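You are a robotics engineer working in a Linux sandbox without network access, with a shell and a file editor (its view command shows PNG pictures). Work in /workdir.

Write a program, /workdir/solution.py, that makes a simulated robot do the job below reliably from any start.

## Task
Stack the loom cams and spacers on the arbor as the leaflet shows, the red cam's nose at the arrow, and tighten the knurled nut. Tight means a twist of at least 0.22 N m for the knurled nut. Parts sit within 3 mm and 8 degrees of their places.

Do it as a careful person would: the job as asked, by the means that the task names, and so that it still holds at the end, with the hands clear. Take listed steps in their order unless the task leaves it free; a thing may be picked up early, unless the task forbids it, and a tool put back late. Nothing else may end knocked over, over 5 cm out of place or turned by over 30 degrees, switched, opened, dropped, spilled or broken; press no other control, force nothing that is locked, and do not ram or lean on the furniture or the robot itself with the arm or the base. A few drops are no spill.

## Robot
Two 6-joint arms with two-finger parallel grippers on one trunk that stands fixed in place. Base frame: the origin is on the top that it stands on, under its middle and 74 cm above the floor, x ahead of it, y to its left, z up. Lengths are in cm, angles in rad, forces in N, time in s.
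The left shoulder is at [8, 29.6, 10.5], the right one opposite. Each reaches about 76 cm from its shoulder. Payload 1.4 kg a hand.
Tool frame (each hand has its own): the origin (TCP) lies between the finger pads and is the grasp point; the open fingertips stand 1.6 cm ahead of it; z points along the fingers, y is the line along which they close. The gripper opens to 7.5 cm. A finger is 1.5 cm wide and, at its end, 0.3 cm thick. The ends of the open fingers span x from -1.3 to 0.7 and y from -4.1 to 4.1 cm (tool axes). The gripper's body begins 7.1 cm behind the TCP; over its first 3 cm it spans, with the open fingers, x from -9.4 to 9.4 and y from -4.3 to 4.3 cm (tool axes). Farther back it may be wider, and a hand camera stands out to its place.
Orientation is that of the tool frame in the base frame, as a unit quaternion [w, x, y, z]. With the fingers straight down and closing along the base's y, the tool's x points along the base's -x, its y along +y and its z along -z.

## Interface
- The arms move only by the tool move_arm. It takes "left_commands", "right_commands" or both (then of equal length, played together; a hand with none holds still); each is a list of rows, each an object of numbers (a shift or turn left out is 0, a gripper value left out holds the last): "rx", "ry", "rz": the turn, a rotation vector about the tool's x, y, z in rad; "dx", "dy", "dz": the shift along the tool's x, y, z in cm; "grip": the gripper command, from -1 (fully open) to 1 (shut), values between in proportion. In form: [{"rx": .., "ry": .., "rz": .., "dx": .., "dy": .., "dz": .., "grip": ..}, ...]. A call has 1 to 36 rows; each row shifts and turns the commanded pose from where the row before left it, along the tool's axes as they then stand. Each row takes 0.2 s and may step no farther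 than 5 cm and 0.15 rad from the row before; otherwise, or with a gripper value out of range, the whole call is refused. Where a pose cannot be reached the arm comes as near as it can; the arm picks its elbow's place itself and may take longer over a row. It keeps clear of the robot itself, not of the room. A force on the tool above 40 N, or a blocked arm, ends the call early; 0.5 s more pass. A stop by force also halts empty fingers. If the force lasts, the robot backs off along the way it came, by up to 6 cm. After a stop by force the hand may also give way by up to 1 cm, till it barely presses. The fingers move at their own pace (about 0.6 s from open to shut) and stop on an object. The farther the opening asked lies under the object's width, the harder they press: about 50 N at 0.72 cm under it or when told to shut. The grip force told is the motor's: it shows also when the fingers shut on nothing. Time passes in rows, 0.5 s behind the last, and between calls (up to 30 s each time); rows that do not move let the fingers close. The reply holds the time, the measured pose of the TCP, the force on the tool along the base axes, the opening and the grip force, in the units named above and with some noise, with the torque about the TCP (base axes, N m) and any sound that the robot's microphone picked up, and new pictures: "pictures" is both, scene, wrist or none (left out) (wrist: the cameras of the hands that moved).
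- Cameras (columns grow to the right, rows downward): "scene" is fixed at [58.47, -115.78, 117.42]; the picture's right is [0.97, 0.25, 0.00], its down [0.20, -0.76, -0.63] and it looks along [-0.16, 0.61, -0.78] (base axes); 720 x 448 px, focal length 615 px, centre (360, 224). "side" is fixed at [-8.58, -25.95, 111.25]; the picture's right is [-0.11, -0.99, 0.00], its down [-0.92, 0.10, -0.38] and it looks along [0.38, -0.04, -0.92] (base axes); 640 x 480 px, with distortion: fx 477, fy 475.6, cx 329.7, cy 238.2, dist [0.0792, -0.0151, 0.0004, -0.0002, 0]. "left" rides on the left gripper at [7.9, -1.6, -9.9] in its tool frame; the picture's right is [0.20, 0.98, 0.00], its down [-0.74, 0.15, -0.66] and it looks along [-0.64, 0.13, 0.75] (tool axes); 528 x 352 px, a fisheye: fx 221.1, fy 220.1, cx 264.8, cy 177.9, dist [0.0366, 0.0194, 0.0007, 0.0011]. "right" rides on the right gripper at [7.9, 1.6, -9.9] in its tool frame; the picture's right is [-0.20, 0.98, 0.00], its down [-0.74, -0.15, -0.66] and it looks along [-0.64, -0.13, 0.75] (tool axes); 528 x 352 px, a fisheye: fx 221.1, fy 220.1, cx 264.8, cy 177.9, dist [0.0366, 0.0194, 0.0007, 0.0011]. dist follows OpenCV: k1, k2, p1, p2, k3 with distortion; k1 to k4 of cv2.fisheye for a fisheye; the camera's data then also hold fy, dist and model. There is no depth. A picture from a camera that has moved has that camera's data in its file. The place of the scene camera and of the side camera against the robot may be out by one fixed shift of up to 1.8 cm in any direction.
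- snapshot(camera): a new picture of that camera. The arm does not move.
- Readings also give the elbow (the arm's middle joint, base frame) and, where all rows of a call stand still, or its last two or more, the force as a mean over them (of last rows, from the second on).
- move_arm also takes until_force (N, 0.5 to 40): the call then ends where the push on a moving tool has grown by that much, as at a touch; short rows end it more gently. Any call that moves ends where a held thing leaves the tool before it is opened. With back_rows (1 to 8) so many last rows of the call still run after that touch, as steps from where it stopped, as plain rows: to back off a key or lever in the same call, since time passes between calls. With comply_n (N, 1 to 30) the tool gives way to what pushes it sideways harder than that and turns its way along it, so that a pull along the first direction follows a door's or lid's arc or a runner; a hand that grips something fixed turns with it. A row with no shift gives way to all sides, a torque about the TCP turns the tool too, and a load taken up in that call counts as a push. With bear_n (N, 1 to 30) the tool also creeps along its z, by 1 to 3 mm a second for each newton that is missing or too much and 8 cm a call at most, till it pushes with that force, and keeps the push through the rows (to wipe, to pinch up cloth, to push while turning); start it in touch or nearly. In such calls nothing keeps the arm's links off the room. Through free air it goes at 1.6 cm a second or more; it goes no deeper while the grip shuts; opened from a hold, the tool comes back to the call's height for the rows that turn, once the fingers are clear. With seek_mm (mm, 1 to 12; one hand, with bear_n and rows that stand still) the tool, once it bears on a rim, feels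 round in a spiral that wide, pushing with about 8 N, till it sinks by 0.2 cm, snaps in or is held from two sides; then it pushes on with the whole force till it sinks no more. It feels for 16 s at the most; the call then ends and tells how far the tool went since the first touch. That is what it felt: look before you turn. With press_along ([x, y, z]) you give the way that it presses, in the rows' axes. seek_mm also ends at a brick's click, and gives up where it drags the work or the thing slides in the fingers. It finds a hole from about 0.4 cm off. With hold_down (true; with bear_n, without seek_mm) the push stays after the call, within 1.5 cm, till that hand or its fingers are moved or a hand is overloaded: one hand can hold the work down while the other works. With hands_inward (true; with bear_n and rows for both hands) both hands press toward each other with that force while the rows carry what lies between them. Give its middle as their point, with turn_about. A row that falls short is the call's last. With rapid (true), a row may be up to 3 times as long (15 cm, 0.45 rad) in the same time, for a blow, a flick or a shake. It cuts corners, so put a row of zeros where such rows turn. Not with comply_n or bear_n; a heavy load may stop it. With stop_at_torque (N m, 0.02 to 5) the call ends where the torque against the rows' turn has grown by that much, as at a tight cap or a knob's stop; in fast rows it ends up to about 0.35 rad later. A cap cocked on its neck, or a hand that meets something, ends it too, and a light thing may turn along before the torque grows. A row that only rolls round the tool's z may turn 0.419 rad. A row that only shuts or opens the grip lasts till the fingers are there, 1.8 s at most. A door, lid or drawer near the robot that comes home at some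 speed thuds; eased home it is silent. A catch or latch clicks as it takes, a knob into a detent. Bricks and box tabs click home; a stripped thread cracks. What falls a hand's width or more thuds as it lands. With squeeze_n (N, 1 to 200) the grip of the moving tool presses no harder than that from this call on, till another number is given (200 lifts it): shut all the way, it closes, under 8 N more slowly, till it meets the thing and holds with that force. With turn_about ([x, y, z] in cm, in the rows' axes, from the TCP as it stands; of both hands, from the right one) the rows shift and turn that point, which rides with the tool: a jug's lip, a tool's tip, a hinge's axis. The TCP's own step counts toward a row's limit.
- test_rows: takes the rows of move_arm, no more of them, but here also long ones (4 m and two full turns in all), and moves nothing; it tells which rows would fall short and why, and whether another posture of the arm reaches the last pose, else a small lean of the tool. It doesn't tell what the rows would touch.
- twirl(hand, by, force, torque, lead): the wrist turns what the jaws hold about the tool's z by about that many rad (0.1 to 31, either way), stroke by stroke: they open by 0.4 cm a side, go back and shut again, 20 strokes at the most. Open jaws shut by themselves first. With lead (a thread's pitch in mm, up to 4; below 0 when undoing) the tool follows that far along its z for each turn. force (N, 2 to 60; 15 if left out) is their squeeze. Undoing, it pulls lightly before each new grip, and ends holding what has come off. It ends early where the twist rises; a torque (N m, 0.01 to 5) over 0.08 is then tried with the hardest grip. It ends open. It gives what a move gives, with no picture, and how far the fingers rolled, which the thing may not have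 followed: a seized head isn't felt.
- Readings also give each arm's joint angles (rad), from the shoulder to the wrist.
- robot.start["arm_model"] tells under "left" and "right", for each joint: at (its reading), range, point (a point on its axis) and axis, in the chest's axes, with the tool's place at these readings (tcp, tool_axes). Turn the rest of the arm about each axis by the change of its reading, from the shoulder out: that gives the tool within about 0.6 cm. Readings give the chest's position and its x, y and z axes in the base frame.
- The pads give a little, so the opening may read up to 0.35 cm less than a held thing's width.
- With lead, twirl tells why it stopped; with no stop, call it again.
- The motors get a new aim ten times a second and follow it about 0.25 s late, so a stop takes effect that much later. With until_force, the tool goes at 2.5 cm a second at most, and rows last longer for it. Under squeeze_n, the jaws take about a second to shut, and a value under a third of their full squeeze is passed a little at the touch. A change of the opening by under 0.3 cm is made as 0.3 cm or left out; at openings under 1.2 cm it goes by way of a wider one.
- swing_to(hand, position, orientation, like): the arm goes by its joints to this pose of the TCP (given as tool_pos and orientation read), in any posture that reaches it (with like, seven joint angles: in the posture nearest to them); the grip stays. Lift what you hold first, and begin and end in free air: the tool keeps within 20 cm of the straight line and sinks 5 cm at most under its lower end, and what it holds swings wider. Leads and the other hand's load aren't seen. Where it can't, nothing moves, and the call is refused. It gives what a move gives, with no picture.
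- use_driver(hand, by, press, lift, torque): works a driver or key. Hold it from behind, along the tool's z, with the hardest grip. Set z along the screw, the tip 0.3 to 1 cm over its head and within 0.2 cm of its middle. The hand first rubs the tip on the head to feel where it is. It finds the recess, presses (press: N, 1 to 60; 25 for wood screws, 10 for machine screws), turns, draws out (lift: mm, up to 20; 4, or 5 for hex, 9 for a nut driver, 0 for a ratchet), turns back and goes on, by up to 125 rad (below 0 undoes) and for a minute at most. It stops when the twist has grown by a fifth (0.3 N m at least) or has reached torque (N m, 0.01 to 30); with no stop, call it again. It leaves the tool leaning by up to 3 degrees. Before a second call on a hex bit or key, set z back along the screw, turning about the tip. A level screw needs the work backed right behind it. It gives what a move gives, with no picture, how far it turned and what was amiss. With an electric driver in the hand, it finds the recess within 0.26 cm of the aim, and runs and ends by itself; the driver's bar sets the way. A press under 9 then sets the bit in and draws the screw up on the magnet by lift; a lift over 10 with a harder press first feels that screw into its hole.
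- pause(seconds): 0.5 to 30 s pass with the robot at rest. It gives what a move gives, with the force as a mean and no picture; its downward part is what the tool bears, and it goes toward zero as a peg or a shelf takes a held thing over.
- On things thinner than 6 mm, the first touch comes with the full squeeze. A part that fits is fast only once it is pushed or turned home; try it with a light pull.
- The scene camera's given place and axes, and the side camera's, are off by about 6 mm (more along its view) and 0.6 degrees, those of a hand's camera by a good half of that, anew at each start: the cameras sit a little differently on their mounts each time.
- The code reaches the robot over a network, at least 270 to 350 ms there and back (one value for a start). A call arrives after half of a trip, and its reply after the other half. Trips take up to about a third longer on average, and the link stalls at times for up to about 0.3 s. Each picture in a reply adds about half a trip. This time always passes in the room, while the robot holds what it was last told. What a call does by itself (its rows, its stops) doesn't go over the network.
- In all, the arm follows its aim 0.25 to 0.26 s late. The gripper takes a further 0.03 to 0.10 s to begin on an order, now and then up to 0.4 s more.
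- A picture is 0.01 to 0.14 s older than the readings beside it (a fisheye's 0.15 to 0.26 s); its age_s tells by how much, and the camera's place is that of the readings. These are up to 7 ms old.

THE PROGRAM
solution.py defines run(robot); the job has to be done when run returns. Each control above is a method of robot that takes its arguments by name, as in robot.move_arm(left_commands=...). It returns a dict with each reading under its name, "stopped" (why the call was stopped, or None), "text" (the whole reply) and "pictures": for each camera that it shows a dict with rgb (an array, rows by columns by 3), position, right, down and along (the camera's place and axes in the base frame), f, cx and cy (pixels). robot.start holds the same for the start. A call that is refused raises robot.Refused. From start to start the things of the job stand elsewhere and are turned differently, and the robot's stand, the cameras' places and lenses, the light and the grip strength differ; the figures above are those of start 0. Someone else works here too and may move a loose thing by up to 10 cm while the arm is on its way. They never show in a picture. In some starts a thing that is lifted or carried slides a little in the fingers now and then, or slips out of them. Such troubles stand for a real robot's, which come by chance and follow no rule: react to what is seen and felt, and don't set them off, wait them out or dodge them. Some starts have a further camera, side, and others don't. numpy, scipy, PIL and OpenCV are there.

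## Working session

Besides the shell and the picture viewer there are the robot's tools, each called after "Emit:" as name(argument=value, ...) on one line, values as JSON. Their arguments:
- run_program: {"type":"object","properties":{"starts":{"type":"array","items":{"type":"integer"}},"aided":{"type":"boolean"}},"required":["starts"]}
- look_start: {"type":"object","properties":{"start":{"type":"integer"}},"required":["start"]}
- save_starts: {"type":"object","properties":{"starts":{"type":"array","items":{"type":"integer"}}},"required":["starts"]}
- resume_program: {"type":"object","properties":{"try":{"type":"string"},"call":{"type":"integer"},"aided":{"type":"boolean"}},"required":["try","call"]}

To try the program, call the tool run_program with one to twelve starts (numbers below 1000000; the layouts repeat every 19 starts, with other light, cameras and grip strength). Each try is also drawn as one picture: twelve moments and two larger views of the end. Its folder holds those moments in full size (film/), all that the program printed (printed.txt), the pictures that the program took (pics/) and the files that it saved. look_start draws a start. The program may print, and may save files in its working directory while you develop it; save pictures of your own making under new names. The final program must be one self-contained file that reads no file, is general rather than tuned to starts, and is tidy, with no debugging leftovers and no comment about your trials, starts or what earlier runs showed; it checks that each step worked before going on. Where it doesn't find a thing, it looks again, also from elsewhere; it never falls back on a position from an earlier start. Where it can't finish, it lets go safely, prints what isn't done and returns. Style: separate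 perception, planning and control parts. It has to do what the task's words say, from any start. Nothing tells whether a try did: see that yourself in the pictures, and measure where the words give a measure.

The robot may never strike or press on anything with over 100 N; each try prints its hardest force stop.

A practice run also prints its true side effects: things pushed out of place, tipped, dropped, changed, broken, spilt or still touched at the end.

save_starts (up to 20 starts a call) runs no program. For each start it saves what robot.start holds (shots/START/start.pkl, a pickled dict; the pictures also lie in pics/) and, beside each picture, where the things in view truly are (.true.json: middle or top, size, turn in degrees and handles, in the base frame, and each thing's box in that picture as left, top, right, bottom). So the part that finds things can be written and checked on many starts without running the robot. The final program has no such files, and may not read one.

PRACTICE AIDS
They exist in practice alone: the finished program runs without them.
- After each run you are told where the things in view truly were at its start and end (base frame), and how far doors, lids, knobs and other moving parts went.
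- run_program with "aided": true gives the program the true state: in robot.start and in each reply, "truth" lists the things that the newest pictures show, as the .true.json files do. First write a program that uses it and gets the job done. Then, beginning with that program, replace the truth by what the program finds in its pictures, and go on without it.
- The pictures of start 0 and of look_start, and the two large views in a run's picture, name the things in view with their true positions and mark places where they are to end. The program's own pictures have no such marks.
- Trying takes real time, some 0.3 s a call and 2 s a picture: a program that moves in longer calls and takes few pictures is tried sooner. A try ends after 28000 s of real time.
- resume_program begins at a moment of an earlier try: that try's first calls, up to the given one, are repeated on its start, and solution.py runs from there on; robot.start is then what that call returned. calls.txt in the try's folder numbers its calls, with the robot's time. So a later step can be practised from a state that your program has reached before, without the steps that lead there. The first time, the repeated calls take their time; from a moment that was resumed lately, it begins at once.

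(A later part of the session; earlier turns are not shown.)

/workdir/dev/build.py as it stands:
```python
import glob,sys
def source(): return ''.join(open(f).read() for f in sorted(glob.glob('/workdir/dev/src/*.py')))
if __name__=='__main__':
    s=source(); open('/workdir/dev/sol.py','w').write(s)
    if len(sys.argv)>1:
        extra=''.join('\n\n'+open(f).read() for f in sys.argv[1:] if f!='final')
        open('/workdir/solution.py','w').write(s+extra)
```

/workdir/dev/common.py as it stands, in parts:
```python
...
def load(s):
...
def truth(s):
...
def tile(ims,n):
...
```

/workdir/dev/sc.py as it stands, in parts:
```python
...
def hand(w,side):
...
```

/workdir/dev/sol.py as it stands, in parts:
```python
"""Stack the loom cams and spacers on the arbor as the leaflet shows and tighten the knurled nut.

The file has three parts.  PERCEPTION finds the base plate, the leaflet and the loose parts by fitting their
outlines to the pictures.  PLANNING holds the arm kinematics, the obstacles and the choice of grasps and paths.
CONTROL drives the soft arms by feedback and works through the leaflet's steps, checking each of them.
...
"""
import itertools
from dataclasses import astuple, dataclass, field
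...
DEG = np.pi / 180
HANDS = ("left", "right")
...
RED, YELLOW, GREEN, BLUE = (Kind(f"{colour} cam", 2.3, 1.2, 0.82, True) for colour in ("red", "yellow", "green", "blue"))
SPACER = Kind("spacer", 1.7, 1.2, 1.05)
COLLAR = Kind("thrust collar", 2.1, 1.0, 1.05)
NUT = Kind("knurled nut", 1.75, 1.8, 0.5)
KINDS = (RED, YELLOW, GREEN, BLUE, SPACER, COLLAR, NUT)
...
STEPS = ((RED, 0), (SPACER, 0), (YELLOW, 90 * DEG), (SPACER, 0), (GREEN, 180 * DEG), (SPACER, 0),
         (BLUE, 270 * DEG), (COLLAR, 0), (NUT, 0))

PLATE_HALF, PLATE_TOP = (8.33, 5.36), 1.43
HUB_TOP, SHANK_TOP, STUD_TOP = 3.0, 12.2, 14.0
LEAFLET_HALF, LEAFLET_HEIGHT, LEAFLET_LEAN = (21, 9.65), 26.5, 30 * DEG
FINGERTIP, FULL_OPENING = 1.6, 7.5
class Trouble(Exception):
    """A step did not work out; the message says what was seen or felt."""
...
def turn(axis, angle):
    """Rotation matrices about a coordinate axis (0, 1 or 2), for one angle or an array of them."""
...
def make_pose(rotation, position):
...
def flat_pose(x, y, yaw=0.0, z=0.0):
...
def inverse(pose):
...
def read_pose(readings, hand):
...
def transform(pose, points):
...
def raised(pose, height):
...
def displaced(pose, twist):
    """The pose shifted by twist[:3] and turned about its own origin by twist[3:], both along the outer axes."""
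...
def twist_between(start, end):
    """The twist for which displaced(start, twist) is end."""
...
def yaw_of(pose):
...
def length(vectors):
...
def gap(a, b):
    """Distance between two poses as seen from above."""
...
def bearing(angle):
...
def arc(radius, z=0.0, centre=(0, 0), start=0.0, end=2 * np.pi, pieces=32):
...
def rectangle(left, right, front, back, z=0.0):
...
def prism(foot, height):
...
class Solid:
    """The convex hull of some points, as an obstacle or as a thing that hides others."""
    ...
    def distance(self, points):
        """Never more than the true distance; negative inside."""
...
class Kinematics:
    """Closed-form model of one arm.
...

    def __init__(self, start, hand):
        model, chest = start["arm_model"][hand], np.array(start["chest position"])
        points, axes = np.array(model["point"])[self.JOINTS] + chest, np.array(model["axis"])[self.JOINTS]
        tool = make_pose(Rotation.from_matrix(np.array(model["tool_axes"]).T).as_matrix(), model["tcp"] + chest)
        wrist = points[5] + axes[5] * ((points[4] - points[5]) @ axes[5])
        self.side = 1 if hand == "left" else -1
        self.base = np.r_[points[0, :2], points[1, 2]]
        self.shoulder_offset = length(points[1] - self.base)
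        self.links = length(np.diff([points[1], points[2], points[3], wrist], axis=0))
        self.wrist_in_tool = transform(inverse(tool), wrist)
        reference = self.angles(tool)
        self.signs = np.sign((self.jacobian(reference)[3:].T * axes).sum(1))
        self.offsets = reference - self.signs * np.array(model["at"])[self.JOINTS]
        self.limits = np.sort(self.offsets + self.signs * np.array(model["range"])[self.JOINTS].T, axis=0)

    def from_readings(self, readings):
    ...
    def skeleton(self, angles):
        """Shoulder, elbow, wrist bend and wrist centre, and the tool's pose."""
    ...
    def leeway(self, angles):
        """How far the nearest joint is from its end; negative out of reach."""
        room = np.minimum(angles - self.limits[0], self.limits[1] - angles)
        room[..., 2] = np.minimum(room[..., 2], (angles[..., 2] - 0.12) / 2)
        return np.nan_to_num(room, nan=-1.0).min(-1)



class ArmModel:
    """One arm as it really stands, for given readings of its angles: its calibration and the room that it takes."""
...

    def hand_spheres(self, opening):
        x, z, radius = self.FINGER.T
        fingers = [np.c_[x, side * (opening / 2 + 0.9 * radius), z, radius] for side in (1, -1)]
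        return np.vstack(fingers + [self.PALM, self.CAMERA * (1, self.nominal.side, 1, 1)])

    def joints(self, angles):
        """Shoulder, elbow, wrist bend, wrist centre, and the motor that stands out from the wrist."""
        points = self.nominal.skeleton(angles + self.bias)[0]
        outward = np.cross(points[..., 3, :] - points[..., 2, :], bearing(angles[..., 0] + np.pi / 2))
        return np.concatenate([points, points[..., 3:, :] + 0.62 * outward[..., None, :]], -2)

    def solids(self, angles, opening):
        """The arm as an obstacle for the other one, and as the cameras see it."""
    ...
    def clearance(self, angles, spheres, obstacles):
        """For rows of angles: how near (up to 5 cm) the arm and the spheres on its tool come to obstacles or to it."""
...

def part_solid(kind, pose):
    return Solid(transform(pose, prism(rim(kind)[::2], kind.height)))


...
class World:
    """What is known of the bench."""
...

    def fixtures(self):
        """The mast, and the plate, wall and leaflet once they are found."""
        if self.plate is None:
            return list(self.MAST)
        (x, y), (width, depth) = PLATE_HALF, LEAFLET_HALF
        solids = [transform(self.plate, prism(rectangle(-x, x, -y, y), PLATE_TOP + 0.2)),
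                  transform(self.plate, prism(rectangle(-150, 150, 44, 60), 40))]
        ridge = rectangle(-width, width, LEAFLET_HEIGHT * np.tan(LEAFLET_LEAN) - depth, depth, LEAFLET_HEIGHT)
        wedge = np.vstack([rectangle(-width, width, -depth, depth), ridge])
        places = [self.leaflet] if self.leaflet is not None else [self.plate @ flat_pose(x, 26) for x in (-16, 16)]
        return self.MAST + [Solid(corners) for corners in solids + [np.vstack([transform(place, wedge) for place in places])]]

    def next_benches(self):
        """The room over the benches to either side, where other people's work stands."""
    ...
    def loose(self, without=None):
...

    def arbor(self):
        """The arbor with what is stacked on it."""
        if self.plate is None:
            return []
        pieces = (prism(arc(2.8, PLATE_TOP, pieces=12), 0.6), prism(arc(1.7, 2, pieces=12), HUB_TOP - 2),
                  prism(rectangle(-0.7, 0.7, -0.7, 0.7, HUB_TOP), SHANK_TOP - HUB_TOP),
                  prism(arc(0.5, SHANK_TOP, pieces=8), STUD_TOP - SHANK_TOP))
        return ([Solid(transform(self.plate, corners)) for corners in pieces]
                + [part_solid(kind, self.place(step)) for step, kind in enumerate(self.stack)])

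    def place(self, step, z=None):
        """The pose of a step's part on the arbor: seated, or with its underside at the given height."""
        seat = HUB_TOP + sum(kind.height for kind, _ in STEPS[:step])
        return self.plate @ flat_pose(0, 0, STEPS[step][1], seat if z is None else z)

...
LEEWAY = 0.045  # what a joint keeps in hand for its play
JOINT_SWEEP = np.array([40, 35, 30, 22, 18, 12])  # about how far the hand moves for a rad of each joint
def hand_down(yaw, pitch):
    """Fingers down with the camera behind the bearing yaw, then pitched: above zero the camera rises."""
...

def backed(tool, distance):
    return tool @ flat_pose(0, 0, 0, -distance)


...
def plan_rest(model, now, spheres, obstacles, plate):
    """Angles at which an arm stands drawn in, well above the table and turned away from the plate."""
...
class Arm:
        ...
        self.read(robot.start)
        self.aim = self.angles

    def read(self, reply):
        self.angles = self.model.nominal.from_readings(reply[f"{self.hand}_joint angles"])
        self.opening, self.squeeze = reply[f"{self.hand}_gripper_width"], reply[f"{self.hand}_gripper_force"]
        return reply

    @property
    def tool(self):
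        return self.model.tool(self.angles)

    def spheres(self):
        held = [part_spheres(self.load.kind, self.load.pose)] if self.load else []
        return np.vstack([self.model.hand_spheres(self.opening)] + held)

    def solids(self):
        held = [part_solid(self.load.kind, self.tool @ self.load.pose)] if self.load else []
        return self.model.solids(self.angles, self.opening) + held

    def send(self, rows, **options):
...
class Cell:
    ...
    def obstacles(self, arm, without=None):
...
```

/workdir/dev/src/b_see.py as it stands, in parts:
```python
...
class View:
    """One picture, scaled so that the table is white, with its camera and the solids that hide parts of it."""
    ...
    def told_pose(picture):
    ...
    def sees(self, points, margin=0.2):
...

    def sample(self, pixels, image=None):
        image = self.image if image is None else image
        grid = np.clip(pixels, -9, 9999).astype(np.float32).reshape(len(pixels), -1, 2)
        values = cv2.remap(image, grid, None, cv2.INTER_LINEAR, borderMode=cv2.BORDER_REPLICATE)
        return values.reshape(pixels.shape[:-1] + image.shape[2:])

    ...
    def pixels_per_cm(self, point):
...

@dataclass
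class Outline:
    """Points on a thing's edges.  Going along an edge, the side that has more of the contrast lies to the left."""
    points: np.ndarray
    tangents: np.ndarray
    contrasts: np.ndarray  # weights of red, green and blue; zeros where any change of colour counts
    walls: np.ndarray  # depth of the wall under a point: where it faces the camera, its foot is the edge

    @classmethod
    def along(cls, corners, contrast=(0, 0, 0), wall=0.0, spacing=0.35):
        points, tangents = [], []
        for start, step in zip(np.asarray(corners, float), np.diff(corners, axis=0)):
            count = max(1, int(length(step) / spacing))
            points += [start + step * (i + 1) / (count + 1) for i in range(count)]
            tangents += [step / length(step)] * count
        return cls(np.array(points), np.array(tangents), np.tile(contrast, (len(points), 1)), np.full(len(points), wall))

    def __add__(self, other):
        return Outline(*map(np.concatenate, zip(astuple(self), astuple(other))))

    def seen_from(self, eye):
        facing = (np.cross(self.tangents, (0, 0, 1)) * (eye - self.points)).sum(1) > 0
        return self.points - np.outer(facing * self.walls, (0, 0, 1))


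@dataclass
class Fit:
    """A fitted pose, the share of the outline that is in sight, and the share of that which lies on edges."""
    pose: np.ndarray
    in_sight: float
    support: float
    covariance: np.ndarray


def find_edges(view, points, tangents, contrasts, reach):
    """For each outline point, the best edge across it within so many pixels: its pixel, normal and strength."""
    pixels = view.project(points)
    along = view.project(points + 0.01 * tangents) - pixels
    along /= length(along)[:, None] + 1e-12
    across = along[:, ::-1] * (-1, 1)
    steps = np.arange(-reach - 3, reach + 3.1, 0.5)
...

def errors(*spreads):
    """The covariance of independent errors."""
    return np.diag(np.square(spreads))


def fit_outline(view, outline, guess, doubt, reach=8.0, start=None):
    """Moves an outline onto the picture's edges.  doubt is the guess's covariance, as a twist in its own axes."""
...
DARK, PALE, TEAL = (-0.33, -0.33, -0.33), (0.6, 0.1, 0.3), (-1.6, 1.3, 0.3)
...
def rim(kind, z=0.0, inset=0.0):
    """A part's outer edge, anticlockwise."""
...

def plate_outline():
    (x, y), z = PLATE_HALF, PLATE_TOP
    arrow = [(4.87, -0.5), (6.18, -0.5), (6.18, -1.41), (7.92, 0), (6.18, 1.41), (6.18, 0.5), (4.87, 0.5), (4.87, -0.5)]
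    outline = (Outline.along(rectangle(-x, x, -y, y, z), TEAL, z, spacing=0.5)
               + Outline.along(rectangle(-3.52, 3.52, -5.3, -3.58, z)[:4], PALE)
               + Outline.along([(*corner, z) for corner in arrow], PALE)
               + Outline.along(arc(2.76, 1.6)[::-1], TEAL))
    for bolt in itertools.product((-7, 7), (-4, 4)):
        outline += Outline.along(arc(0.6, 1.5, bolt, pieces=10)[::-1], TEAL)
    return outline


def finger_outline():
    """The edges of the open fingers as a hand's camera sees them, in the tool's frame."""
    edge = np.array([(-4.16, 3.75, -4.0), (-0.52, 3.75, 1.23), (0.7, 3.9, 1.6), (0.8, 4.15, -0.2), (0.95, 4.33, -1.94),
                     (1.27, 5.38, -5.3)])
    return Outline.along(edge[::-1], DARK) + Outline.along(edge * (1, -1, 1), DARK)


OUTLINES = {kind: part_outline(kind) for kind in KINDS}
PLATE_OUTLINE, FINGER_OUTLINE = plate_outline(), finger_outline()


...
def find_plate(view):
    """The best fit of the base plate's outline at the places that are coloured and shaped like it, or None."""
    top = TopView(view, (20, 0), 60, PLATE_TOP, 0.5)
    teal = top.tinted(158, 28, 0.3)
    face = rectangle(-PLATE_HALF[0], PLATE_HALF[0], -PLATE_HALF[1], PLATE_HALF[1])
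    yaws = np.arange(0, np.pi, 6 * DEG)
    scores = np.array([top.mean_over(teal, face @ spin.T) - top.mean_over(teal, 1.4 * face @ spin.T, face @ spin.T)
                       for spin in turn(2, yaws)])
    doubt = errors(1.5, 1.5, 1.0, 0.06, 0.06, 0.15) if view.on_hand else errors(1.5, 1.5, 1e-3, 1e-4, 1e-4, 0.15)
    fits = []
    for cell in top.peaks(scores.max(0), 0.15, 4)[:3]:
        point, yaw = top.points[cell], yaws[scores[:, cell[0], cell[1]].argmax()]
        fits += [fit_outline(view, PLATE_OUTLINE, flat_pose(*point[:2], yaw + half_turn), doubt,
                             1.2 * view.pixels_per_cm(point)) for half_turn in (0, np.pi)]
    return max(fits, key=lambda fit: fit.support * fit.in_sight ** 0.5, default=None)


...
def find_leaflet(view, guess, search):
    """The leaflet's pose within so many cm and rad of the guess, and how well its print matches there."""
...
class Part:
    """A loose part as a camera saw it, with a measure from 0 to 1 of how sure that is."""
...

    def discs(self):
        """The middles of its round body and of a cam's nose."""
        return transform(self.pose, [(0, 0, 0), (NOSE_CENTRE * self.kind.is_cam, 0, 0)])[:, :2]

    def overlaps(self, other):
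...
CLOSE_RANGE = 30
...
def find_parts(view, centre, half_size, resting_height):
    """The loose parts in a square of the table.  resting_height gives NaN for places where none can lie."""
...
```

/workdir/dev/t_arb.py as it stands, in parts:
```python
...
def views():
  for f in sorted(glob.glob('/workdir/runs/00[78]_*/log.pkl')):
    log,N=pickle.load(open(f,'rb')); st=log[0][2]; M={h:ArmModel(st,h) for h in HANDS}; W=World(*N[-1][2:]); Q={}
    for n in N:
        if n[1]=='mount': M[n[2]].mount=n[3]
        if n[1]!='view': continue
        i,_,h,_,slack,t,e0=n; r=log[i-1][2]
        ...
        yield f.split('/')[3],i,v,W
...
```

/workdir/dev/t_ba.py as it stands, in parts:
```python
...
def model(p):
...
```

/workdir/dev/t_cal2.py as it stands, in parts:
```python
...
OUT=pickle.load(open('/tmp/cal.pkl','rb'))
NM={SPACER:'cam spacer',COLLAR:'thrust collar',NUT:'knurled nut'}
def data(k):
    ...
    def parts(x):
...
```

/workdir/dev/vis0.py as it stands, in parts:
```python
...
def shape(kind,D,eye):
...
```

```bash
cd /workdir && python - <<'EOF'
p='dev/src/b_see.py'; s=open(p).read()
old=s[s.index('def plate_outline():'):s.index('def finger_outline():')]
new='''def plate_outline():
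    """The plate's edge, label, arrow, flange and bolts."""
    (x, y), z = PLATE_HALF, PLATE_TOP
    arrow = [(4.87, -0.5), (6.18, -0.5), (6.18, -1.41), (7.92, 0), (6.18, 1.41), (6.18, 0.5), (4.87, 0.5), (4.87, -0.5)]
    outline = (Outline.along(rectangle(-x, x, -y, y, z - 0.16), TEAL, spacing=0.5)
               + Outline.along(rectangle(-3.515, 3.515, -5.3, -3.59, z)[:4], PALE)
               + Outline.along([(*corner, z) for corner in arrow], PALE)
               + Outline.along(arc(2.565, 1.92), PALE))
    for bolt in itertools.product((-7, 7), (-4, 4)):
        outline += Outline.along(arc(0.5, 1.73, bolt, pieces=10), PALE)
    return outline


def arbor_outline():
    """The shank's edges and the top of the stud."""
    outline = Outline.along(arc(0.4, STUD_TOP, pieces=14))
    for corner in itertools.product((-SHANK_HALF, SHANK_HALF), repeat=2):
        outline += Outline.along([(*corner, HUB_TOP + 0.4), (*corner, SHANK_TOP - 0.5)], spacing=0.7)
    return outline


'''
s=s.replace(old,new).replace("PLATE_OUTLINE, FINGER_OUTLINE = plate_outline(), finger_outline()","PLATE_OUTLINE, ARBOR_OUTLINE, FINGER_OUTLINE = plate_outline(), arbor_outline(), finger_outline()")
s=s.replace("def errors(*spreads):","def doubts(*spreads):").replace("doubt = errors(","doubt = doubts(").replace("else errors(","else doubts(")
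s=s.replace("import itertools","import copy\nimport itertools")
s=s.replace('''    def sample(self, pixels''','''    def behind(self, solids):
        """The same view with more things that hide others."""
        view = copy.copy(self)
        view.occluders = self.occluders + [solid for solid in solids if solid.distance(self.eye) > 0.5]
        return view

    def sample(self, pixels''')
open(p,'w').write(s)
p='dev/src/a_head.py'; s=open(p).read()
s=s.replace("import itertools","import copy\nimport itertools")
s=s.replace("PLATE_HALF, PLATE_TOP = (8.33, 5.36), 1.43","PLATE_HALF, PLATE_TOP = (8.415, 5.43), 1.4").replace("HUB_TOP, SHANK_TOP, STUD_TOP = 3.0, 12.2, 14.0","HUB_TOP, SHANK_HALF, SHANK_TOP, STUD_TOP = 3.0, 0.7, 12.2, 14.0")
open(p,'w').write(s)
p='dev/src/c_kin.py'; s=open(p).read()
s=s.replace("        return np.nan_to_num(room, nan=-1.0).min(-1)\n\n\n\n","        return np.nan_to_num(room, nan=-1.0).min(-1)\n\n\n")
old=s[s.index('    def __init__(self, start, hand):\n        self.hand, self.nominal'):s.index('    def hand_spheres')]
new='''    MIDDLE = np.array([0, 0.3, 1.5, 1.3, 0, 0])

    def __init__(self, start, hand):
        self.hand, self.nominal = hand, Kinematics(start, hand)
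        self.mount = inverse(read_pose(start, hand)) @ View.told_pose(start["pictures"][hand])
        self.errors = np.zeros((4, 6))  # each joint's lasting offset, passing offset and gain, and the tool's twist
        self.foot = Solid(prism(arc(5.4, centre=self.nominal.base[:2], pieces=16), 7))

    def true_angles(self, angles, errors):
        return angles + errors[..., 0, :] + errors[..., 1, :] + errors[..., 2, :] * (angles - self.MIDDLE)

    def tool(self, angles, errors=None):
        errors = self.errors if errors is None else errors
        return self.nominal.tool(self.true_angles(angles, errors)) @ displaced(np.eye(4), errors[..., 3, :])

    def angles(self, tool):
        lasting, passing, gain, twist = self.errors
        true = self.nominal.angles(tool @ inverse(displaced(np.eye(4), twist)))
        return self.MIDDLE + (true - lasting - passing - self.MIDDLE) / (1 + gain)

'''
s=s.replace("\n\n"+old,"\n"+new).replace("self.nominal.skeleton(angles + self.bias)[0]","self.nominal.skeleton(self.true_angles(angles, self.errors))[0]")
s=s.replace('''def part_solid(kind, pose):
    return Solid(transform(pose, prism(rim(kind)[::2], kind.height)))
''','''class Calibration:
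    """A Kalman filter for the plate's place and the errors of both arms, fed by the hands' pictures of the plate."""
    ARM_SPREADS = np.array([np.array([1.0, 1.5, 1.5, 2.3, 1.8, 1.8]) * DEG, [0.2 * DEG] * 6, [0.012] * 6,
                            [0.3, 0.3, 0.3, 0.01, 0.01, 0.01]])

    def __init__(self, world):
        self.world, self.last_angles = world, {}
        self.covariance = doubts(1.5, 1.5, 1.5 * DEG, *np.tile(self.ARM_SPREADS.ravel(), 2))

    @staticmethod
    def states(model):
        return 3 + 24 * HANDS.index(model.hand) + np.arange(24)

    def forget(self, model, angles):
        """The passing offsets fade as the arm moves."""
        way = length((angles - self.last_angles.get(model.hand, angles)) * JOINT_SWEEP)
        kept, passing = 0.8 * np.exp(-way / 15), self.states(model)[6:12]
        self.last_angles[model.hand] = angles
        model.errors[1] *= kept
        self.covariance[passing] *= kept
        self.covariance[:, passing] *= kept
        self.covariance[passing, passing] += (1 - kept ** 2) * self.ARM_SPREADS[1] ** 2

    def slopes(self, model, angles):
        """How the plate would seem to move, as a twist in its own axes, for a change of each state."""
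        plate, nudged = self.world.plate, model.errors + 1e-4 * np.eye(24).reshape(24, 4, 6)
        seeming = inverse(plate) @ model.tool(angles) @ inverse(model.tool(angles, nudged)) @ plate
        slopes = np.zeros((6, len(self.covariance)))
        slopes[[0, 1, 5], [0, 1, 2]] = 1
        slopes[:, self.states(model)] = twist_between(np.eye(4), seeming).T / 1e-4
        return slopes

    def update(self, models, model, angles, view):
        """Learns from a picture taken at these angles; tells whether it showed the plate."""
        world, slopes = self.world, self.slopes(model, angles)
        doubt = slopes @ self.covariance @ slopes.T
        spread = np.sqrt(doubt[0, 0] + doubt[1, 1])
        fit = fit_outline(view.behind(world.arbor(0.25)[2:]), PLATE_OUTLINE, world.plate, doubt,
                          (0.3 + 1.5 * min(spread, 0.7)) * view.pixels_per_cm(world.plate[:3, 3]))
        if fit.in_sight > 0.2 and fit.support < 0.75:
            fit = find_plate(view) or fit
        if fit.in_sight < 0.2 or fit.support < 0.5:
            return False
        view = view.behind(World(fit.pose, stack=world.stack).arbor(0.25)[2:])
        fit = fit_outline(view, PLATE_OUTLINE + ARBOR_OUTLINE, world.plate, doubt, 4, fit.pose)
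        if fit.support < 0.7:
            return False
        gain = self.covariance @ slopes.T @ np.linalg.inv(doubt)
        change = gain @ twist_between(np.eye(4), inverse(world.plate) @ fit.pose)
        self.covariance -= gain @ (doubt - fit.covariance) @ gain.T
        world.plate = world.plate @ flat_pose(*change[:3])
        for each in models:
            each.errors += change[self.states(each)].reshape(4, 6)
        self.last = fit
        return True


def part_solid(kind, pose, inset=0.0):
    return Solid(transform(pose, prism(rim(kind, inset, inset)[::2], kind.height - 2 * inset)))
''')
old=s[s.index('    def arbor(self):'):s.index('    def place(self')]
new='''    def arbor(self, inset=0.0):
        """Flange, hub, shank, stud and what is stacked on them, each made smaller all round by the inset."""
        if self.plate is None:
            return []
        half = SHANK_HALF - inset
        pieces = (prism(arc(2.7, PLATE_TOP, pieces=12), 0.6), prism(arc(1.7, 2, pieces=12), HUB_TOP - 2),
                  prism(rectangle(-half, half, -half, half, HUB_TOP), SHANK_TOP - HUB_TOP - 2 * inset),
                  prism(arc(0.5 - inset, SHANK_TOP - 1, pieces=8), STUD_TOP - SHANK_TOP + 1 - 2 * inset))
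        return ([Solid(transform(self.plate, corners)) for corners in pieces]
                + [part_solid(kind, self.place(step), inset / 2) for step, kind in enumerate(self.stack)])

'''
s=s.replace(old,new)
open(p,'w').write(s)
EOF
python dev/build.py && cat > dev/t_kal.py <<'EOF'
import sys,pickle,glob; sys.path.insert(0,'/workdir/dev')
from sol import *
np.set_printoptions(precision=2,suppress=True,linewidth=200)
NM={SPACER:'cam spacer',COLLAR:'thrust collar',NUT:'knurled nut'}
A=[];B=[]
for f in sorted(glob.glob('/workdir/runs/00[78]_*/log.pkl')):
    log,N=pickle.load(open(f,'rb')); st=log[0][2]; M={h:ArmModel(st,h) for h in HANDS}; W=World(*N[-1][2:]); Q={}; C=Calibration(W); cnt={h:0 for h in HANDS}; row=''
    for n in N:
        if n[1]=='mount': M[n[2]].mount=n[3]
        if n[1]!='view': continue
        i,_,h,_,slack,t,e0=n; r=log[i-1][2]
        for k in HANDS: Q[k]=M[k].nominal.from_readings(r[k+'_joint angles'])
        mk=lambda:View(log[i][2]['pictures'][h],M[h].tool(Q[h])@M[h].mount,W.MAST+[x for k in HANDS for x in M[k].solids(Q[k],7.5)],M[h].tool(Q[h])[:3,3])
        C.forget(M[h],Q[h]); v=mk(); T0=inverse(W.plate)@M[h].tool(Q[h]); P0=W.plate; d=length(v.eye-W.plate[:3,3])
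        ok=d<45 and C.update(M.values(),M[h],Q[h],v)
        if ok:
            Tm=inverse(C.last.pose)@P0@T0; e=twist_between(T0,Tm); e2=twist_between(inverse(W.plate)@M[h].tool(Q[h]),Tm); cnt[h]+=1
            row+=f' {h[0]}{length(e[:3]):.2f}/{length(e[3:])/DEG:.1f}({C.last.support:.2f})'; A.append((cnt[h],*e[:3],*e[3:]/DEG,length(e2[:3])))
        else: row+=f' {h[0]}-{d:.0f}'
        v=mk().behind(W.arbor()[2:])
        for p in find_parts(v,M[h].tool(Q[h])[:3,3],18,W.resting_height):
            if p.certainty>.45 and length(p.pose[:3,3]-v.eye)<25 and cnt[h]>=3:
                c=[np.array(t['centre'])*(1,1,0)-1.2*p.kind.is_cam*bearing(t['yaw']*DEG) for t in st['truth'] if t['name']==NM.get(p.kind,'loom cam')]; c=min(c,key=lambda c:length(c-p.pose[:3,3]))
                if length(c-p.pose[:3,3])<3.5: B.append((KINDS.index(p.kind),*(p.pose[:3,3]-c)))
    print(f[18:26],W.plate[:2,3],round(yaw_of(W.plate)/DEG,1),row)
A=np.array(A);B=np.array(B)
for lo,hi in((1,1),(2,2),(3,4),(5,20)):
    m=(A[:,0]>=lo)&(A[:,0]<=hi); print(lo,hi,m.sum(),np.sqrt((A[m,1:]**2).mean(0)))
for k in range(7): m=B[:,0]==k; print(KINDS[k].name,m.sum(),B[m,1:].mean(0),B[m,1:].std(0))
EOF
export OMP_NUM_THREADS=1 OPENBLAS_NUM_THREADS=1; time python dev/t_kal.py
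```

```text
start1/l [22.66 14.17] -89.9  l1.14/2.9(0.89) l0.35/0.2(0.96) l0.29/1.3(0.93) l0.20/0.4(0.91) l0.22/0.6(0.89) l0.16/0.4(0.92) l0.16/0.5(0.92) l0.35/0.5(0.94) l0.35/0.9(0.92) l0.20/0.9(0.75) l0.30/0.5(0.88) r0.88/2.1(0.96) r0.22/1.6(0.87) r0.15/0.4(0.83) r-31 r0.47/0.7(0.82) r-35 r-35
start0/l [ 34.58 -24.53] -45.8  l1.15/3.9(0.87) l0.31/0.7(0.97) l0.28/0.5(0.90) l-36 r1.75/2.4(0.94) r0.27/0.1(0.95) r0.24/1.6(0.93) r0.14/0.3(0.92) r0.15/0.2(0.92) r0.11/0.2(0.97) r0.18/0.4(0.93) r-24 r0.15/0.3(0.93) r-40 r-24 r-28
start12/ [25.62 19.27] -89.9  l2.23/4.2(0.94) l0.51/0.4(0.93) l0.28/0.5(0.94) l0.26/0.6(0.96) l0.27/0.4(0.93) l0.08/0.1(0.97) l0.15/0.3(0.94) l0.35/0.7(0.97) l0.23/0.5(0.91) l0.08/0.6(0.85) l0.07/0.2(0.94) r1.48/3.9(0.89) r0.45/0.8(0.90) r0.35/0.4(1.00) r0.19/0.7(0.87) r-31 r-39 r-40
start13/ [33.52 22.49] -135.5  l1.47/3.9(0.95) l0.06/0.1(0.98) l0.17/0.3(0.93) l0.06/0.9(0.97) l0.21/0.6(0.90) l0.05/0.1(0.91) l0.10/0.1(0.90) l0.11/0.2(0.94) l0.13/0.4(0.96) l0.11/0.1(0.87) l-41 r2.60/5.8(0.83) r0.34/0.3(0.90) r0.32/0.4(0.84) r-41 r-44
start15/ [28.56  8.87] -90.7  l0.68/4.4(0.96) l0.30/0.8(0.95) l0.16/0.5(0.96) l0.25/0.4(0.94) l0.36/0.7(0.96) l0.14/0.3(0.93) l0.07/0.2(0.96) l0.38/0.5(0.92) l0.37/0.7(0.91) l0.34/0.7(0.85) r2.08/2.2(0.99) r0.38/0.7(0.97) r0.30/0.3(0.96) r0.24/0.3(0.76) r0.18/0.3(1.00) r-39 r-40 r-32
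start17/ [21.5   9.07] -90.4  l1.41/1.7(0.94) l0.11/0.3(0.95) l0.15/0.3(0.93) l0.34/0.4(0.93) l0.14/0.3(0.89) l0.26/0.5(0.92) l0.14/0.1(0.90) l0.23/0.5(0.92) l0.22/0.5(0.93) l-37 l0.22/0.4(0.90) r0.83/2.7(0.93) r0.16/0.2(0.94) r0.57/0.9(0.94) r-33 r-33 r0.19/0.3(1.00) r-44
start18/ [26.78  4.03] -89.4  l1.15/1.0(0.94) l0.58/0.6(0.96) l0.34/0.6(0.92) l0.21/0.3(0.96) l0.21/0.5(0.96) l0.23/0.4(0.96) l0.14/0.3(0.98) l0.40/0.6(1.00) l0.20/0.8(0.98) l0.19/0.7(1.00) r0.63/2.8(0.94) r0.30/1.8(0.94) r0.22/0.4(0.94) r-31 r-31 r0.07/0.3(1.00) r0.21/0.5(0.97) r-33
start3/l [30.09 23.02] -135.6  l2.19/8.5(0.97) l0.37/0.2(0.97) l0.16/0.2(0.95) l0.28/0.2(0.94) l0.22/0.3(0.95) l0.20/0.3(0.97) l0.09/0.2(0.92) l0.19/0.6(0.92) l0.36/0.3(0.89) l0.45/0.3(0.82) l0.14/0.7(0.97) r-33 r-33 r-39 r-49 r-50
start4/l [21.74  4.15] -89.4  l0.59/2.5(0.90) l0.16/0.4(0.99) l0.70/0.3(0.97) l0.06/0.2(0.99) l0.37/0.5(0.94) l0.15/0.3(0.95) l0.11/0.2(0.94) l0.48/0.7(1.00) l0.24/0.5(0.93) l-33 r0.32/2.2(0.98) r0.48/1.9(0.93) r0.09/0.2(0.93) r0.15/0.3(0.98) r0.13/0.2(0.96) r0.13/0.3(0.92) r-36 r-33 r0.35/0.5(1.00) r-28 r-44
start6/l [32.44 23.36] -134.4  l1.09/2.0(0.97) l0.23/0.4(0.99) l0.23/0.3(0.93) l0.08/0.2(0.99) l0.23/0.4(0.98) l0.13/0.3(0.95) l0.22/0.5(0.92) l0.22/0.4(0.92) l0.07/0.3(0.94) l0.13/0.6(0.80) l-32 r-33 r-24 r-29 r-47 r-45
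start8/l [27.19 18.98] -90.0  l1.94/1.6(1.00) l0.46/0.7(0.98) l0.19/1.0(0.98) l0.13/0.3(0.99) l0.16/0.4(0.95) l0.27/0.7(1.00) l0.13/0.7(0.93) l-27 l0.32/0.7(0.97) l0.14/1.0(0.94) r0.95/2.0(0.96) r0.17/1.2(0.95) r0.33/0.5(0.90) r-41 r-36 r-38 r-38 r-39
1 1 20 [0.76 1.02 0.73 2.18 2.02 1.96 0.08]
2 2 20 [0.22 0.19 0.18 0.43 0.58 0.46 0.  ]
3 4 37 [0.16 0.14 0.17 0.35 0.34 0.29 0.  ]
5 20 70 [0.12 0.16 0.12 0.3  0.3  0.25 0.  ]
red cam 15 [ 0.04  0.12 -0.01] [1.17 0.25 0.07]
yellow cam 14 [ 0.09 -0.02  0.12] [0.8  0.24 0.12]
green cam 3 [0.55 0.11 0.04] [0.57 0.12 0.04]
blue cam 7 [ 0.21  0.07 -0.05] [0.88 0.35 0.13]
spacer 32 [ 0.01  0.12 -0.01] [1.16 0.21 0.06]
thrust collar 16 [0.09 0.   0.06] [1.09 0.3  0.09]
knurled nut 22 [ 0.36 -0.08  0.04] [0.76 0.39 0.07]
real	0m49.093s
user	0m46.972s
sys	0m0.172s
```

```bash
cd /workdir && python - <<'EOF'
p='dev/src/c_kin.py'; s=open(p).read()
s=s.replace("        world.plate = world.plate @ flat_pose(*change[:3])\n","        world.move(world.plate @ flat_pose(*change[:3]) @ inverse(world.plate))\n")
s=s.replace('''    def fixtures(self):''','''    def move(self, correction):
        self.plate = correction @ self.plate
        self.leaflet = None if self.leaflet is None else correction @ self.leaflet
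        for part in self.parts:
            part.pose = correction @ part.pose

    def note(self, found, view):
        """Takes in the parts that a view showed, and forgets those that a hand's camera should have shown."""
        def in_plain_sight(part):
            ray = view.eye - part.pose[:3, 3]
            return (view.on_hand and length(ray) < min(CLOSE_RANGE, 1.7 * ray[2])
                    and view.sees(transform(part.pose, arc(1.5, part.kind.height, pieces=6))).all())

        self.parts = [part for part in self.parts if not in_plain_sight(part)]
        for new in found:
            rivals = [old for old in self.parts if old.overlaps(new) or old.kind is new.kind and gap(old.pose, new.pose) < 3.2]
            if all(new.trust > old.trust for old in rivals):
                self.parts = [old for old in self.parts if old not in rivals] + [new]

    def fixtures(self):''')
open(p,'w').write(s)

p='dev/src/b_see.py'; s=open(p).read()
s=s.replace('''    def discs(self):''','''    @property
    def trust(self):
        return self.certainty * (2 if self.seen_closely else 1)

    def discs(self):''')
open(p,'w').write(s)

p='dev/src/d_plan.py'; s=open(p).read()
s=s.replace('''def backed(tool, distance):
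    return tool @ flat_pose(0, 0, 0, -distance)
''','''def leaned(model, poses, tool_in_pose, most):
    """Angles for the tool at poses @ tool_in_pose, and by how much each pose has to lean for the wrist to get there."""
    leans = np.linspace(0, most, 9)
    sideways = np.cross(poses[..., :3, 3] - model.nominal.base, (0, 0, 1))
    turns = np.multiply.outer(leans, sideways / length(sideways)[..., None])
    angles = model.angles(displaced(poses, np.concatenate([0 * turns, turns], -1)) @ tool_in_pose)
    leeway = model.nominal.leeway(angles)
    best = np.minimum(leeway, LEEWAY).argmax(0)
    return np.take_along_axis(angles, best[None, ..., None], 0)[0], leans[best]
''')
s+='''

@dataclass
class Grasp:
    """A way to take a part: the arm, the tool's pose in the part's frame, and how far the fingers open."""
    model: ArmModel
    pose: np.ndarray
    opening: float


class GraspPlanner:
    """Chooses how to take a step's part so that it can go on the arbor, if need be by way of another spot."""
    PITCHES = np.array([0, 12, -12, 24, -24, -33, -42]) * DEG
    READY = 4.5  # how far above a grasp the fingers begin their descent
    DETOUR = 4.0  # the cost of setting a part down and taking it anew

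    def __init__(self, world, step, obstacles):
        """obstacles lists, for each arm's model, all that is in its way but the table and the part itself."""
        self.world, self.step, self.kind, self.obstacles = world, step, STEPS[step][0], obstacles
        yaws = np.add.outer((0, 180), (0, -16, 16)).ravel() if self.kind.is_cam else np.arange(0, 360, 15)
        self.yaws, self.pitches = (grid.ravel() for grid in np.meshgrid(yaws * DEG, self.PITCHES))
        rotations = hand_down(self.yaws, self.pitches)
        lowest = (rotations @ np.array([(0.7, 0, FINGERTIP), (-0.6, 0, FINGERTIP - 0.2)]).T)[:, 2].min(1)
        self.poses = make_pose(rotations, -(rotations @ (0.05, 0, 0.85)) * (1, 1, 0) + np.outer(0.15 - lowest, (0, 0, 1)))
        self.arbor_costs = {model: self.costs_at_arbor(model, self.poses) for model in obstacles}
        if not self.kind.is_cam:
            self.arbor_costs = {model: np.repeat(costs.reshape(-1, len(yaws)).min(1), len(yaws))
                                for model, costs in self.arbor_costs.items()}

    @staticmethod
    def posture_costs(model, angles):
        """Fine work is hard near a joint's end and with the elbow nearly straight."""
        leeway = model.nominal.leeway(angles)
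        costs = np.clip(1 - leeway / 0.25, 0, 1) ** 2 + (np.clip(60 * DEG - angles[:, 2], 0, 1) / (20 * DEG)) ** 2
        return np.where(leeway > LEEWAY - 0.01, costs, np.inf)

    def room(self, model, angles, opening, wanted):
        room = np.zeros(len(angles))
        room[wanted] = model.clearance(angles[wanted], model.hand_spheres(opening), self.obstacles[model])
        return room

    def costs_at_arbor(self, model, poses):
        """The cost of putting the part on the arbor with the tool at each of these poses in its frame."""
        world, pitches = self.world, np.arcsin(poses[:, 2, 0])
        costs = (pitches / np.where(pitches < 0, 12 * DEG, 20 * DEG)) ** 2
        if self.kind is NUT:
            costs[abs(pitches) > 5 * DEG] = np.inf
        for z in (STUD_TOP + 2, STUD_TOP + 0.4, SHANK_TOP):
            angles, leans = leaned(model, np.tile(world.place(self.step, z), (len(poses), 1, 1)), poses, lean_allowed(z))
            costs += (leans / lean_allowed(z)) ** 2 + self.posture_costs(model, angles) / 3
        angles = model.angles(world.place(self.step) @ poses)
        costs += self.posture_costs(model, angles) / 3
        return costs + 0.7 * (self.room(model, angles, FULL_OPENING, np.isfinite(costs)) < 0.1)

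    def costs_on_table(self, model, part_pose, wanted):
        """For each wanted grasp, the cost of using it on the part lying at this pose, and the opening to use."""
        tools, width = part_pose @ self.poses, 2 * self.kind.radius
        low, high = model.angles(tools), model.angles(raised(tools, self.READY))
        costs = (self.pitches / (22 * DEG)) ** 2 + self.posture_costs(model, low) + self.posture_costs(model, high) / 2
        wanted = wanted & np.isfinite(costs)
        rooms = [np.minimum(self.room(model, low, width + spare, wanted), self.room(model, high, width + spare, wanted) - 0.4)
                 for spare in (2.0, 1.0)]
        wide, narrow = (np.where(room > 0.15, 3 * np.clip(1 - room / 1.8, 0, 1) ** 2, np.inf) for room in rooms)
        return costs + np.minimum(wide, narrow + 0.8), width + np.where(wide < narrow + 0.8, 2.0, 1.0)

    def direct(self, part_pose):
        """The cost of the best grasp that takes the part from this pose to the arbor, and that grasp."""
        options = []
        for model, at_arbor in self.arbor_costs.items():
            costs, openings = self.costs_on_table(model, part_pose, np.isfinite(at_arbor))
            i = (costs + at_arbor).argmin()
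            options.append((costs[i] + at_arbor[i], Grasp(model, self.poses[i], openings[i])))
        return min(options, key=lambda option: option[0])

    def free_spots(self, rng, count):
        """Poses in which the part would lie free on the bench, not far from the arbor."""
        spots = self.world.plate @ make_pose(turn(2, rng.uniform(-np.pi, np.pi, 8 * count)),
                                             rng.uniform((-32, -26, 0), (32, 20, 0), (8 * count, 3)))
        outlines = transform(spots, rim(self.kind, 0.5))
        room = np.min([solid.distance(outlines).min(1) for solids in self.obstacles.values() for solid in solids], 0)
        return spots[room > 2.5][:count]

    def choose(self, part_pose, rng):
        """A grasp, and the pose in which to set the part down on the way (None: it goes straight to the arbor)."""
        least, grasp = self.direct(part_pose)
        by_way_of = None
        if least > self.DETOUR + 1:
            taking = {model: self.costs_on_table(model, part_pose, True) for model in self.obstacles}
            for spot in self.free_spots(rng, 120):
                onward = self.DETOUR + self.direct(spot)[0] + gap(spot, part_pose) / 60
                for model, (costs, openings) in taking.items():
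                    if onward + costs.min() < least:
                        costs = onward + costs + self.costs_on_table(model, spot, np.isfinite(costs))[0] / 2
                        i = costs.argmin()
                        if costs[i] < least:
                            least, grasp, by_way_of = costs[i], Grasp(model, self.poses[i], openings[i]), spot
        if not np.isfinite(least):
            raise Trouble(f"no hand can take the {self.kind.name} where it lies")
        self.cost = least
        return grasp, by_way_of


def lean_allowed(z):
    """How far a part may lean with its underside at this height on or over the arbor."""
    return np.interp(z, (SHANK_TOP, STUD_TOP + 0.4, STUD_TOP + 2), (2 * DEG, 10 * DEG, 22 * DEG))
'''
open(p,'w').write(s)
EOF
python dev/build.py && cat > dev/t_grasp.py <<'EOF'
import sys,pickle,glob,time; sys.path.insert(0,'/workdir/dev')
from sol import *
from common import load,truth
np.set_printoptions(precision=2,suppress=True,linewidth=200)
NM={'cam spacer':SPACER,'thrust collar':COLLAR,'knurled nut':NUT}
rng=np.random.default_rng(0)
for s in map(int,sys.argv[1:]):
    st=load(s); M=[ArmModel(st,h) for h in HANDS]; T=truth(s); W=World()
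    V=[View(p,View.told_pose(p),W.MAST+[x for m in M for x in m.solids(m.nominal.from_readings(st[m.hand+'_joint angles']),7.5)],(25,0)) for c,p in st['pictures'].items() if c not in HANDS]
    f=max([f for f in map(find_plate,V) if f],key=lambda f:f.support*f.in_sight**.5,default=None)
    if not f or f.support<.45: print(s,'no plate'); continue
    W.plate=f.pose; L=[t for t in T if 'leaflet' in t['name']][0]; W.leaflet=max([find_leaflet(v,W.plate@flat_pose(0,31),(22,10,16*DEG)) for v in V],key=lambda x:x[1])[0]
    cams=[RED,YELLOW,GREEN,BLUE]; rng.shuffle(cams)
    for t in T:
        if t is L or 'leaflet' in t['name']: continue
        k=NM.get(t['name']) or cams.pop(); c=np.array(t['centre'])*(1,1,0)-1.2*k.is_cam*bearing(t['yaw']*DEG); W.parts.append(Part(k,flat_pose(*c[:2],t['yaw']*DEG)))
    rest={m:plan_rest(m,m.nominal.from_readings(st[m.hand+'_joint angles']),m.hand_spheres(7.5),W.fixtures(),W.plate) for m in M}; out=f'{s} sup {f.support:.2f}:'; t0=time.time()
    for step,(k,_) in enumerate(STEPS):
        P=[p for p in W.parts if p.kind is k]
        if P:
            G=GraspPlanner(W,step,{m:W.fixtures()+W.next_benches()+W.arbor()+W.loose(P[0])+o.solids(rest[o],7.5) for m,o in zip(M,M[::-1])})
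            try: g,spot=G.choose(P[0].pose,rng); out+=f" {k.name[:3]} {g.model.hand[0]}{np.arcsin(g.pose[2,0])/DEG:.0f} {G.cost:.1f}{'*' if spot is not None else ''}{'n' if g.opening<2*k.radius+1.5 else ''} |"
            except Trouble as e: out+=f' {k.name[:3]} FAIL |'
            W.parts.remove(P[0])
        W.stack.append(k)
    print(out,f'{time.time()-t0:.0f}s')
EOF
export OMP_NUM_THREADS=1 OPENBLAS_NUM_THREADS=1; (python dev/t_grasp.py 0 1 2 3 4 5 6 7 8 9 > /tmp/g1 2>&1 & python dev/t_grasp.py 10 11 12 13 14 15 16 17 18 > /tmp/g2 2>&1; wait); cat /tmp/g1 /tmp/g2
```

```text
Traceback (most recent call last):
  File "/workdir/dev/t_grasp.py", line 21, in <module>
    G=GraspPlanner(W,step,{m:W.fixtures()+W.next_benches()+W.arbor()+W.loose(P[0])+o.solids(rest[o],7.5) for m,o in zip(M,M[::-1])})
  File "/workdir/dev/sol.py", line 940, in __init__
    self.arbor_costs = {model: self.costs_at_arbor(model, self.poses) for model in obstacles}
                               ~~~~~~~~~~~~~~~~~~~^^^^^^^^^^^^^^^^^^^
  File "/workdir/dev/sol.py", line 964, in costs_at_arbor
    angles, leans = leaned(model, np.tile(world.place(self.step, z), (len(poses), 1, 1)), poses, lean_allowed(z))
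                    ~~~~~~^^^^^^^^^^^^^^^^^^^^^^^^^^^^^^^^^^^^^^^^^^^^^^^^^^^^^^^^^^^^^^^^^^^^^^^^^^^^^^^^^^^^^^^
  File "/workdir/dev/sol.py", line 839, in leaned
    angles = model.angles(displaced(poses, np.concatenate([0 * turns, turns], -1)) @ tool_in_pose)
                          ~~~~~~~~~^^^^^^^^^^^^^^^^^^^^^^^^^^^^^^^^^^^^^^^^^^^^^^^
  File "/workdir/dev/sol.py", line 111, in displaced
    return make_pose(Rotation.from_rotvec(twist[..., 3:]).as_matrix() @ pose[..., :3, :3],
                     ~~~~~~~~~~~~~~~~~~~~^^^^^^^^^^^^^^^^
  File "scipy/spatial/transform/_rotation.pyx", line 1280, in scipy.spatial.transform._rotation.Rotation.from_rotvec
ValueError: Expected `rot_vec` to have shape (3,) or (N, 3), got (9, 42, 3)
Traceback (most recent call last):
  File "/workdir/dev/t_grasp.py", line 21, in <module>
    G=GraspPlanner(W,step,{m:W.fixtures()+W.next_benches()+W.arbor()+W.loose(P[0])+o.solids(rest[o],7.5) for m,o in zip(M,M[::-1])})
  File "/workdir/dev/sol.py", line 940, in __init__
    self.arbor_costs = {model: self.costs_at_arbor(model, self.poses) for model in obstacles}
                               ~~~~~~~~~~~~~~~~~~~^^^^^^^^^^^^^^^^^^^
  File "/workdir/dev/sol.py", line 964, in costs_at_arbor
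    angles, leans = leaned(model, np.tile(world.place(self.step, z), (len(poses), 1, 1)), poses, lean_allowed(z))
                    ~~~~~~^^^^^^^^^^^^^^^^^^^^^^^^^^^^^^^^^^^^^^^^^^^^^^^^^^^^^^^^^^^^^^^^^^^^^^^^^^^^^^^^^^^^^^^
  File "/workdir/dev/sol.py", line 839, in leaned
    angles = model.angles(displaced(poses, np.concatenate([0 * turns, turns], -1)) @ tool_in_pose)
                          ~~~~~~~~~^^^^^^^^^^^^^^^^^^^^^^^^^^^^^^^^^^^^^^^^^^^^^^^
  File "/workdir/dev/sol.py", line 111, in displaced
    return make_pose(Rotation.from_rotvec(twist[..., 3:]).as_matrix() @ pose[..., :3, :3],
                     ~~~~~~~~~~~~~~~~~~~~^^^^^^^^^^^^^^^^
  File "scipy/spatial/transform/_rotation.pyx", line 1280, in scipy.spatial.transform._rotation.Rotation.from_rotvec
ValueError: Expected `rot_vec` to have shape (3,) or (N, 3), got (9, 42, 3)
```

```bash
cd /workdir && python - <<'EOF'
p='dev/src/a_head.py'; s=open(p).read()
s=s.replace('''    return make_pose(Rotation.from_rotvec(twist[..., 3:]).as_matrix() @ pose[..., :3, :3],
                     pose[..., :3, 3] + twist[..., :3])''','''    rotation = Rotation.from_rotvec(twist[..., 3:].reshape(-1, 3)).as_matrix().reshape(twist.shape[:-1] + (3, 3))
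    return make_pose(rotation @ pose[..., :3, :3], pose[..., :3, 3] + twist[..., :3])''')
open(p,'w').write(s)
EOF
python dev/build.py; export OMP_NUM_THREADS=1 OPENBLAS_NUM_THREADS=1; (python dev/t_grasp.py 0 1 2 3 4 5 6 7 8 9 > /tmp/g1 2>&1 & python dev/t_grasp.py 10 11 12 13 14 15 16 17 18 > /tmp/g2 2>&1; wait); cat /tmp/g1 /tmp/g2
```

```text
0 sup 0.92: red r12 0.8 | spa r12 1.4 | yel r0 1.2 | spa r0 1.0 | gre r-12 2.6 | spa r0 0.4 | blu r0 1.4 | thr r-42 12.3* | knu r-42 10.4* | 7s
1 sup 0.94: red l12 1.0 | spa l0 1.7 | yel l0 2.2 | spa l0 0.4 | gre FAIL | spa l12 2.2 | blu l0 0.4 | thr l0 0.5 | knu r0 4.6* | 3s
2 sup 0.98: red l0 1.1 | spa r0 3.2 | yel l0 0.4 | spa l0 0.4 | gre l0 0.5 | spa l0 1.9 | blu r12 1.2 | thr l0 0.4 | knu r0 2.3 | 1s
Traceback (most recent call last):
  File "/workdir/dev/t_grasp.py", line 12, in <module>
    W.plate=f.pose; L=[t for t in T if 'leaflet' in t['name']][0]; W.leaflet=max([find_leaflet(v,W.plate@flat_pose(0,31),(22,10,16*DEG)) for v in V],key=lambda x:x[1])[0]
                      ~~~~~~~~~~~~~~~~~~~~~~~~~~~~~~~~~~~~~~~~^^^
IndexError: list index out of range
10 sup 0.72: red l0 1.3 | spa l12 0.8 | yel l0 1.1 | spa l0 0.4 | gre l0 0.4 | spa r24 5.2 | blu l0 0.4 | thr r0 0.8 | knu r0 0.9 | 5s
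11 sup 0.89: red l12 0.8 | spa l12 0.8 | yel r12 1.7 | spa l0 0.4 | gre l0 0.5 | spa l0 0.4 | blu l0 0.5 | thr r12 1.7 | knu r0 4.8* | 2s
12 sup 0.89: red l0 1.2 | spa l12 0.8 | yel r12 5.2* | spa l0 0.4 | gre l0 0.9 | spa l0 0.4 | blu l24 3.7 | thr l0 0.5 | knu r0 4.7* | 4s
13 sup 0.96: red l0 1.4 | spa l12 0.8 | yel l0 1.6 | spa l12 1.8 | gre l0 0.4 | spa l0 0.7 | blu l0 0.4 | thr l0 0.4 | knu l0 0.5 | 0s
14 sup 0.89: red l0 1.2 | spa l12 0.8 | yel l12 1.6 | spa l0 0.4 | gre l12 3.7 | spa l0 0.4 | blu r12 1.8 | thr l0 0.8 | knu r0 4.8* | 2s
15 sup 0.91: red l12 0.8 | spa l12 0.8 | yel l12 0.8 | spa l0 0.4 | gre l12 2.2 | spa l0 0.4 | blu l0 0.5 | thr r12 1.9 | knu r0 4.7* | 2s
16 no plate
17 sup 0.93: red l12 0.9 | spa l12 0.9 | yel l0 7.1*n | spa l0 0.4 | gre l0 2.1 | spa r12 1.2 | blu l0 0.4 | thr l0 0.4 | knu r0 4.9* | 3s
18 sup 0.94: red l12 1.2 | spa l0 1.4 | yel r-12 2.3 | spa l0 0.4 | gre l0 0.7 | spa r0 1.0 | blu l-12 1.4 | thr l12 1.0 | knu r0 1.1 | 0s
```

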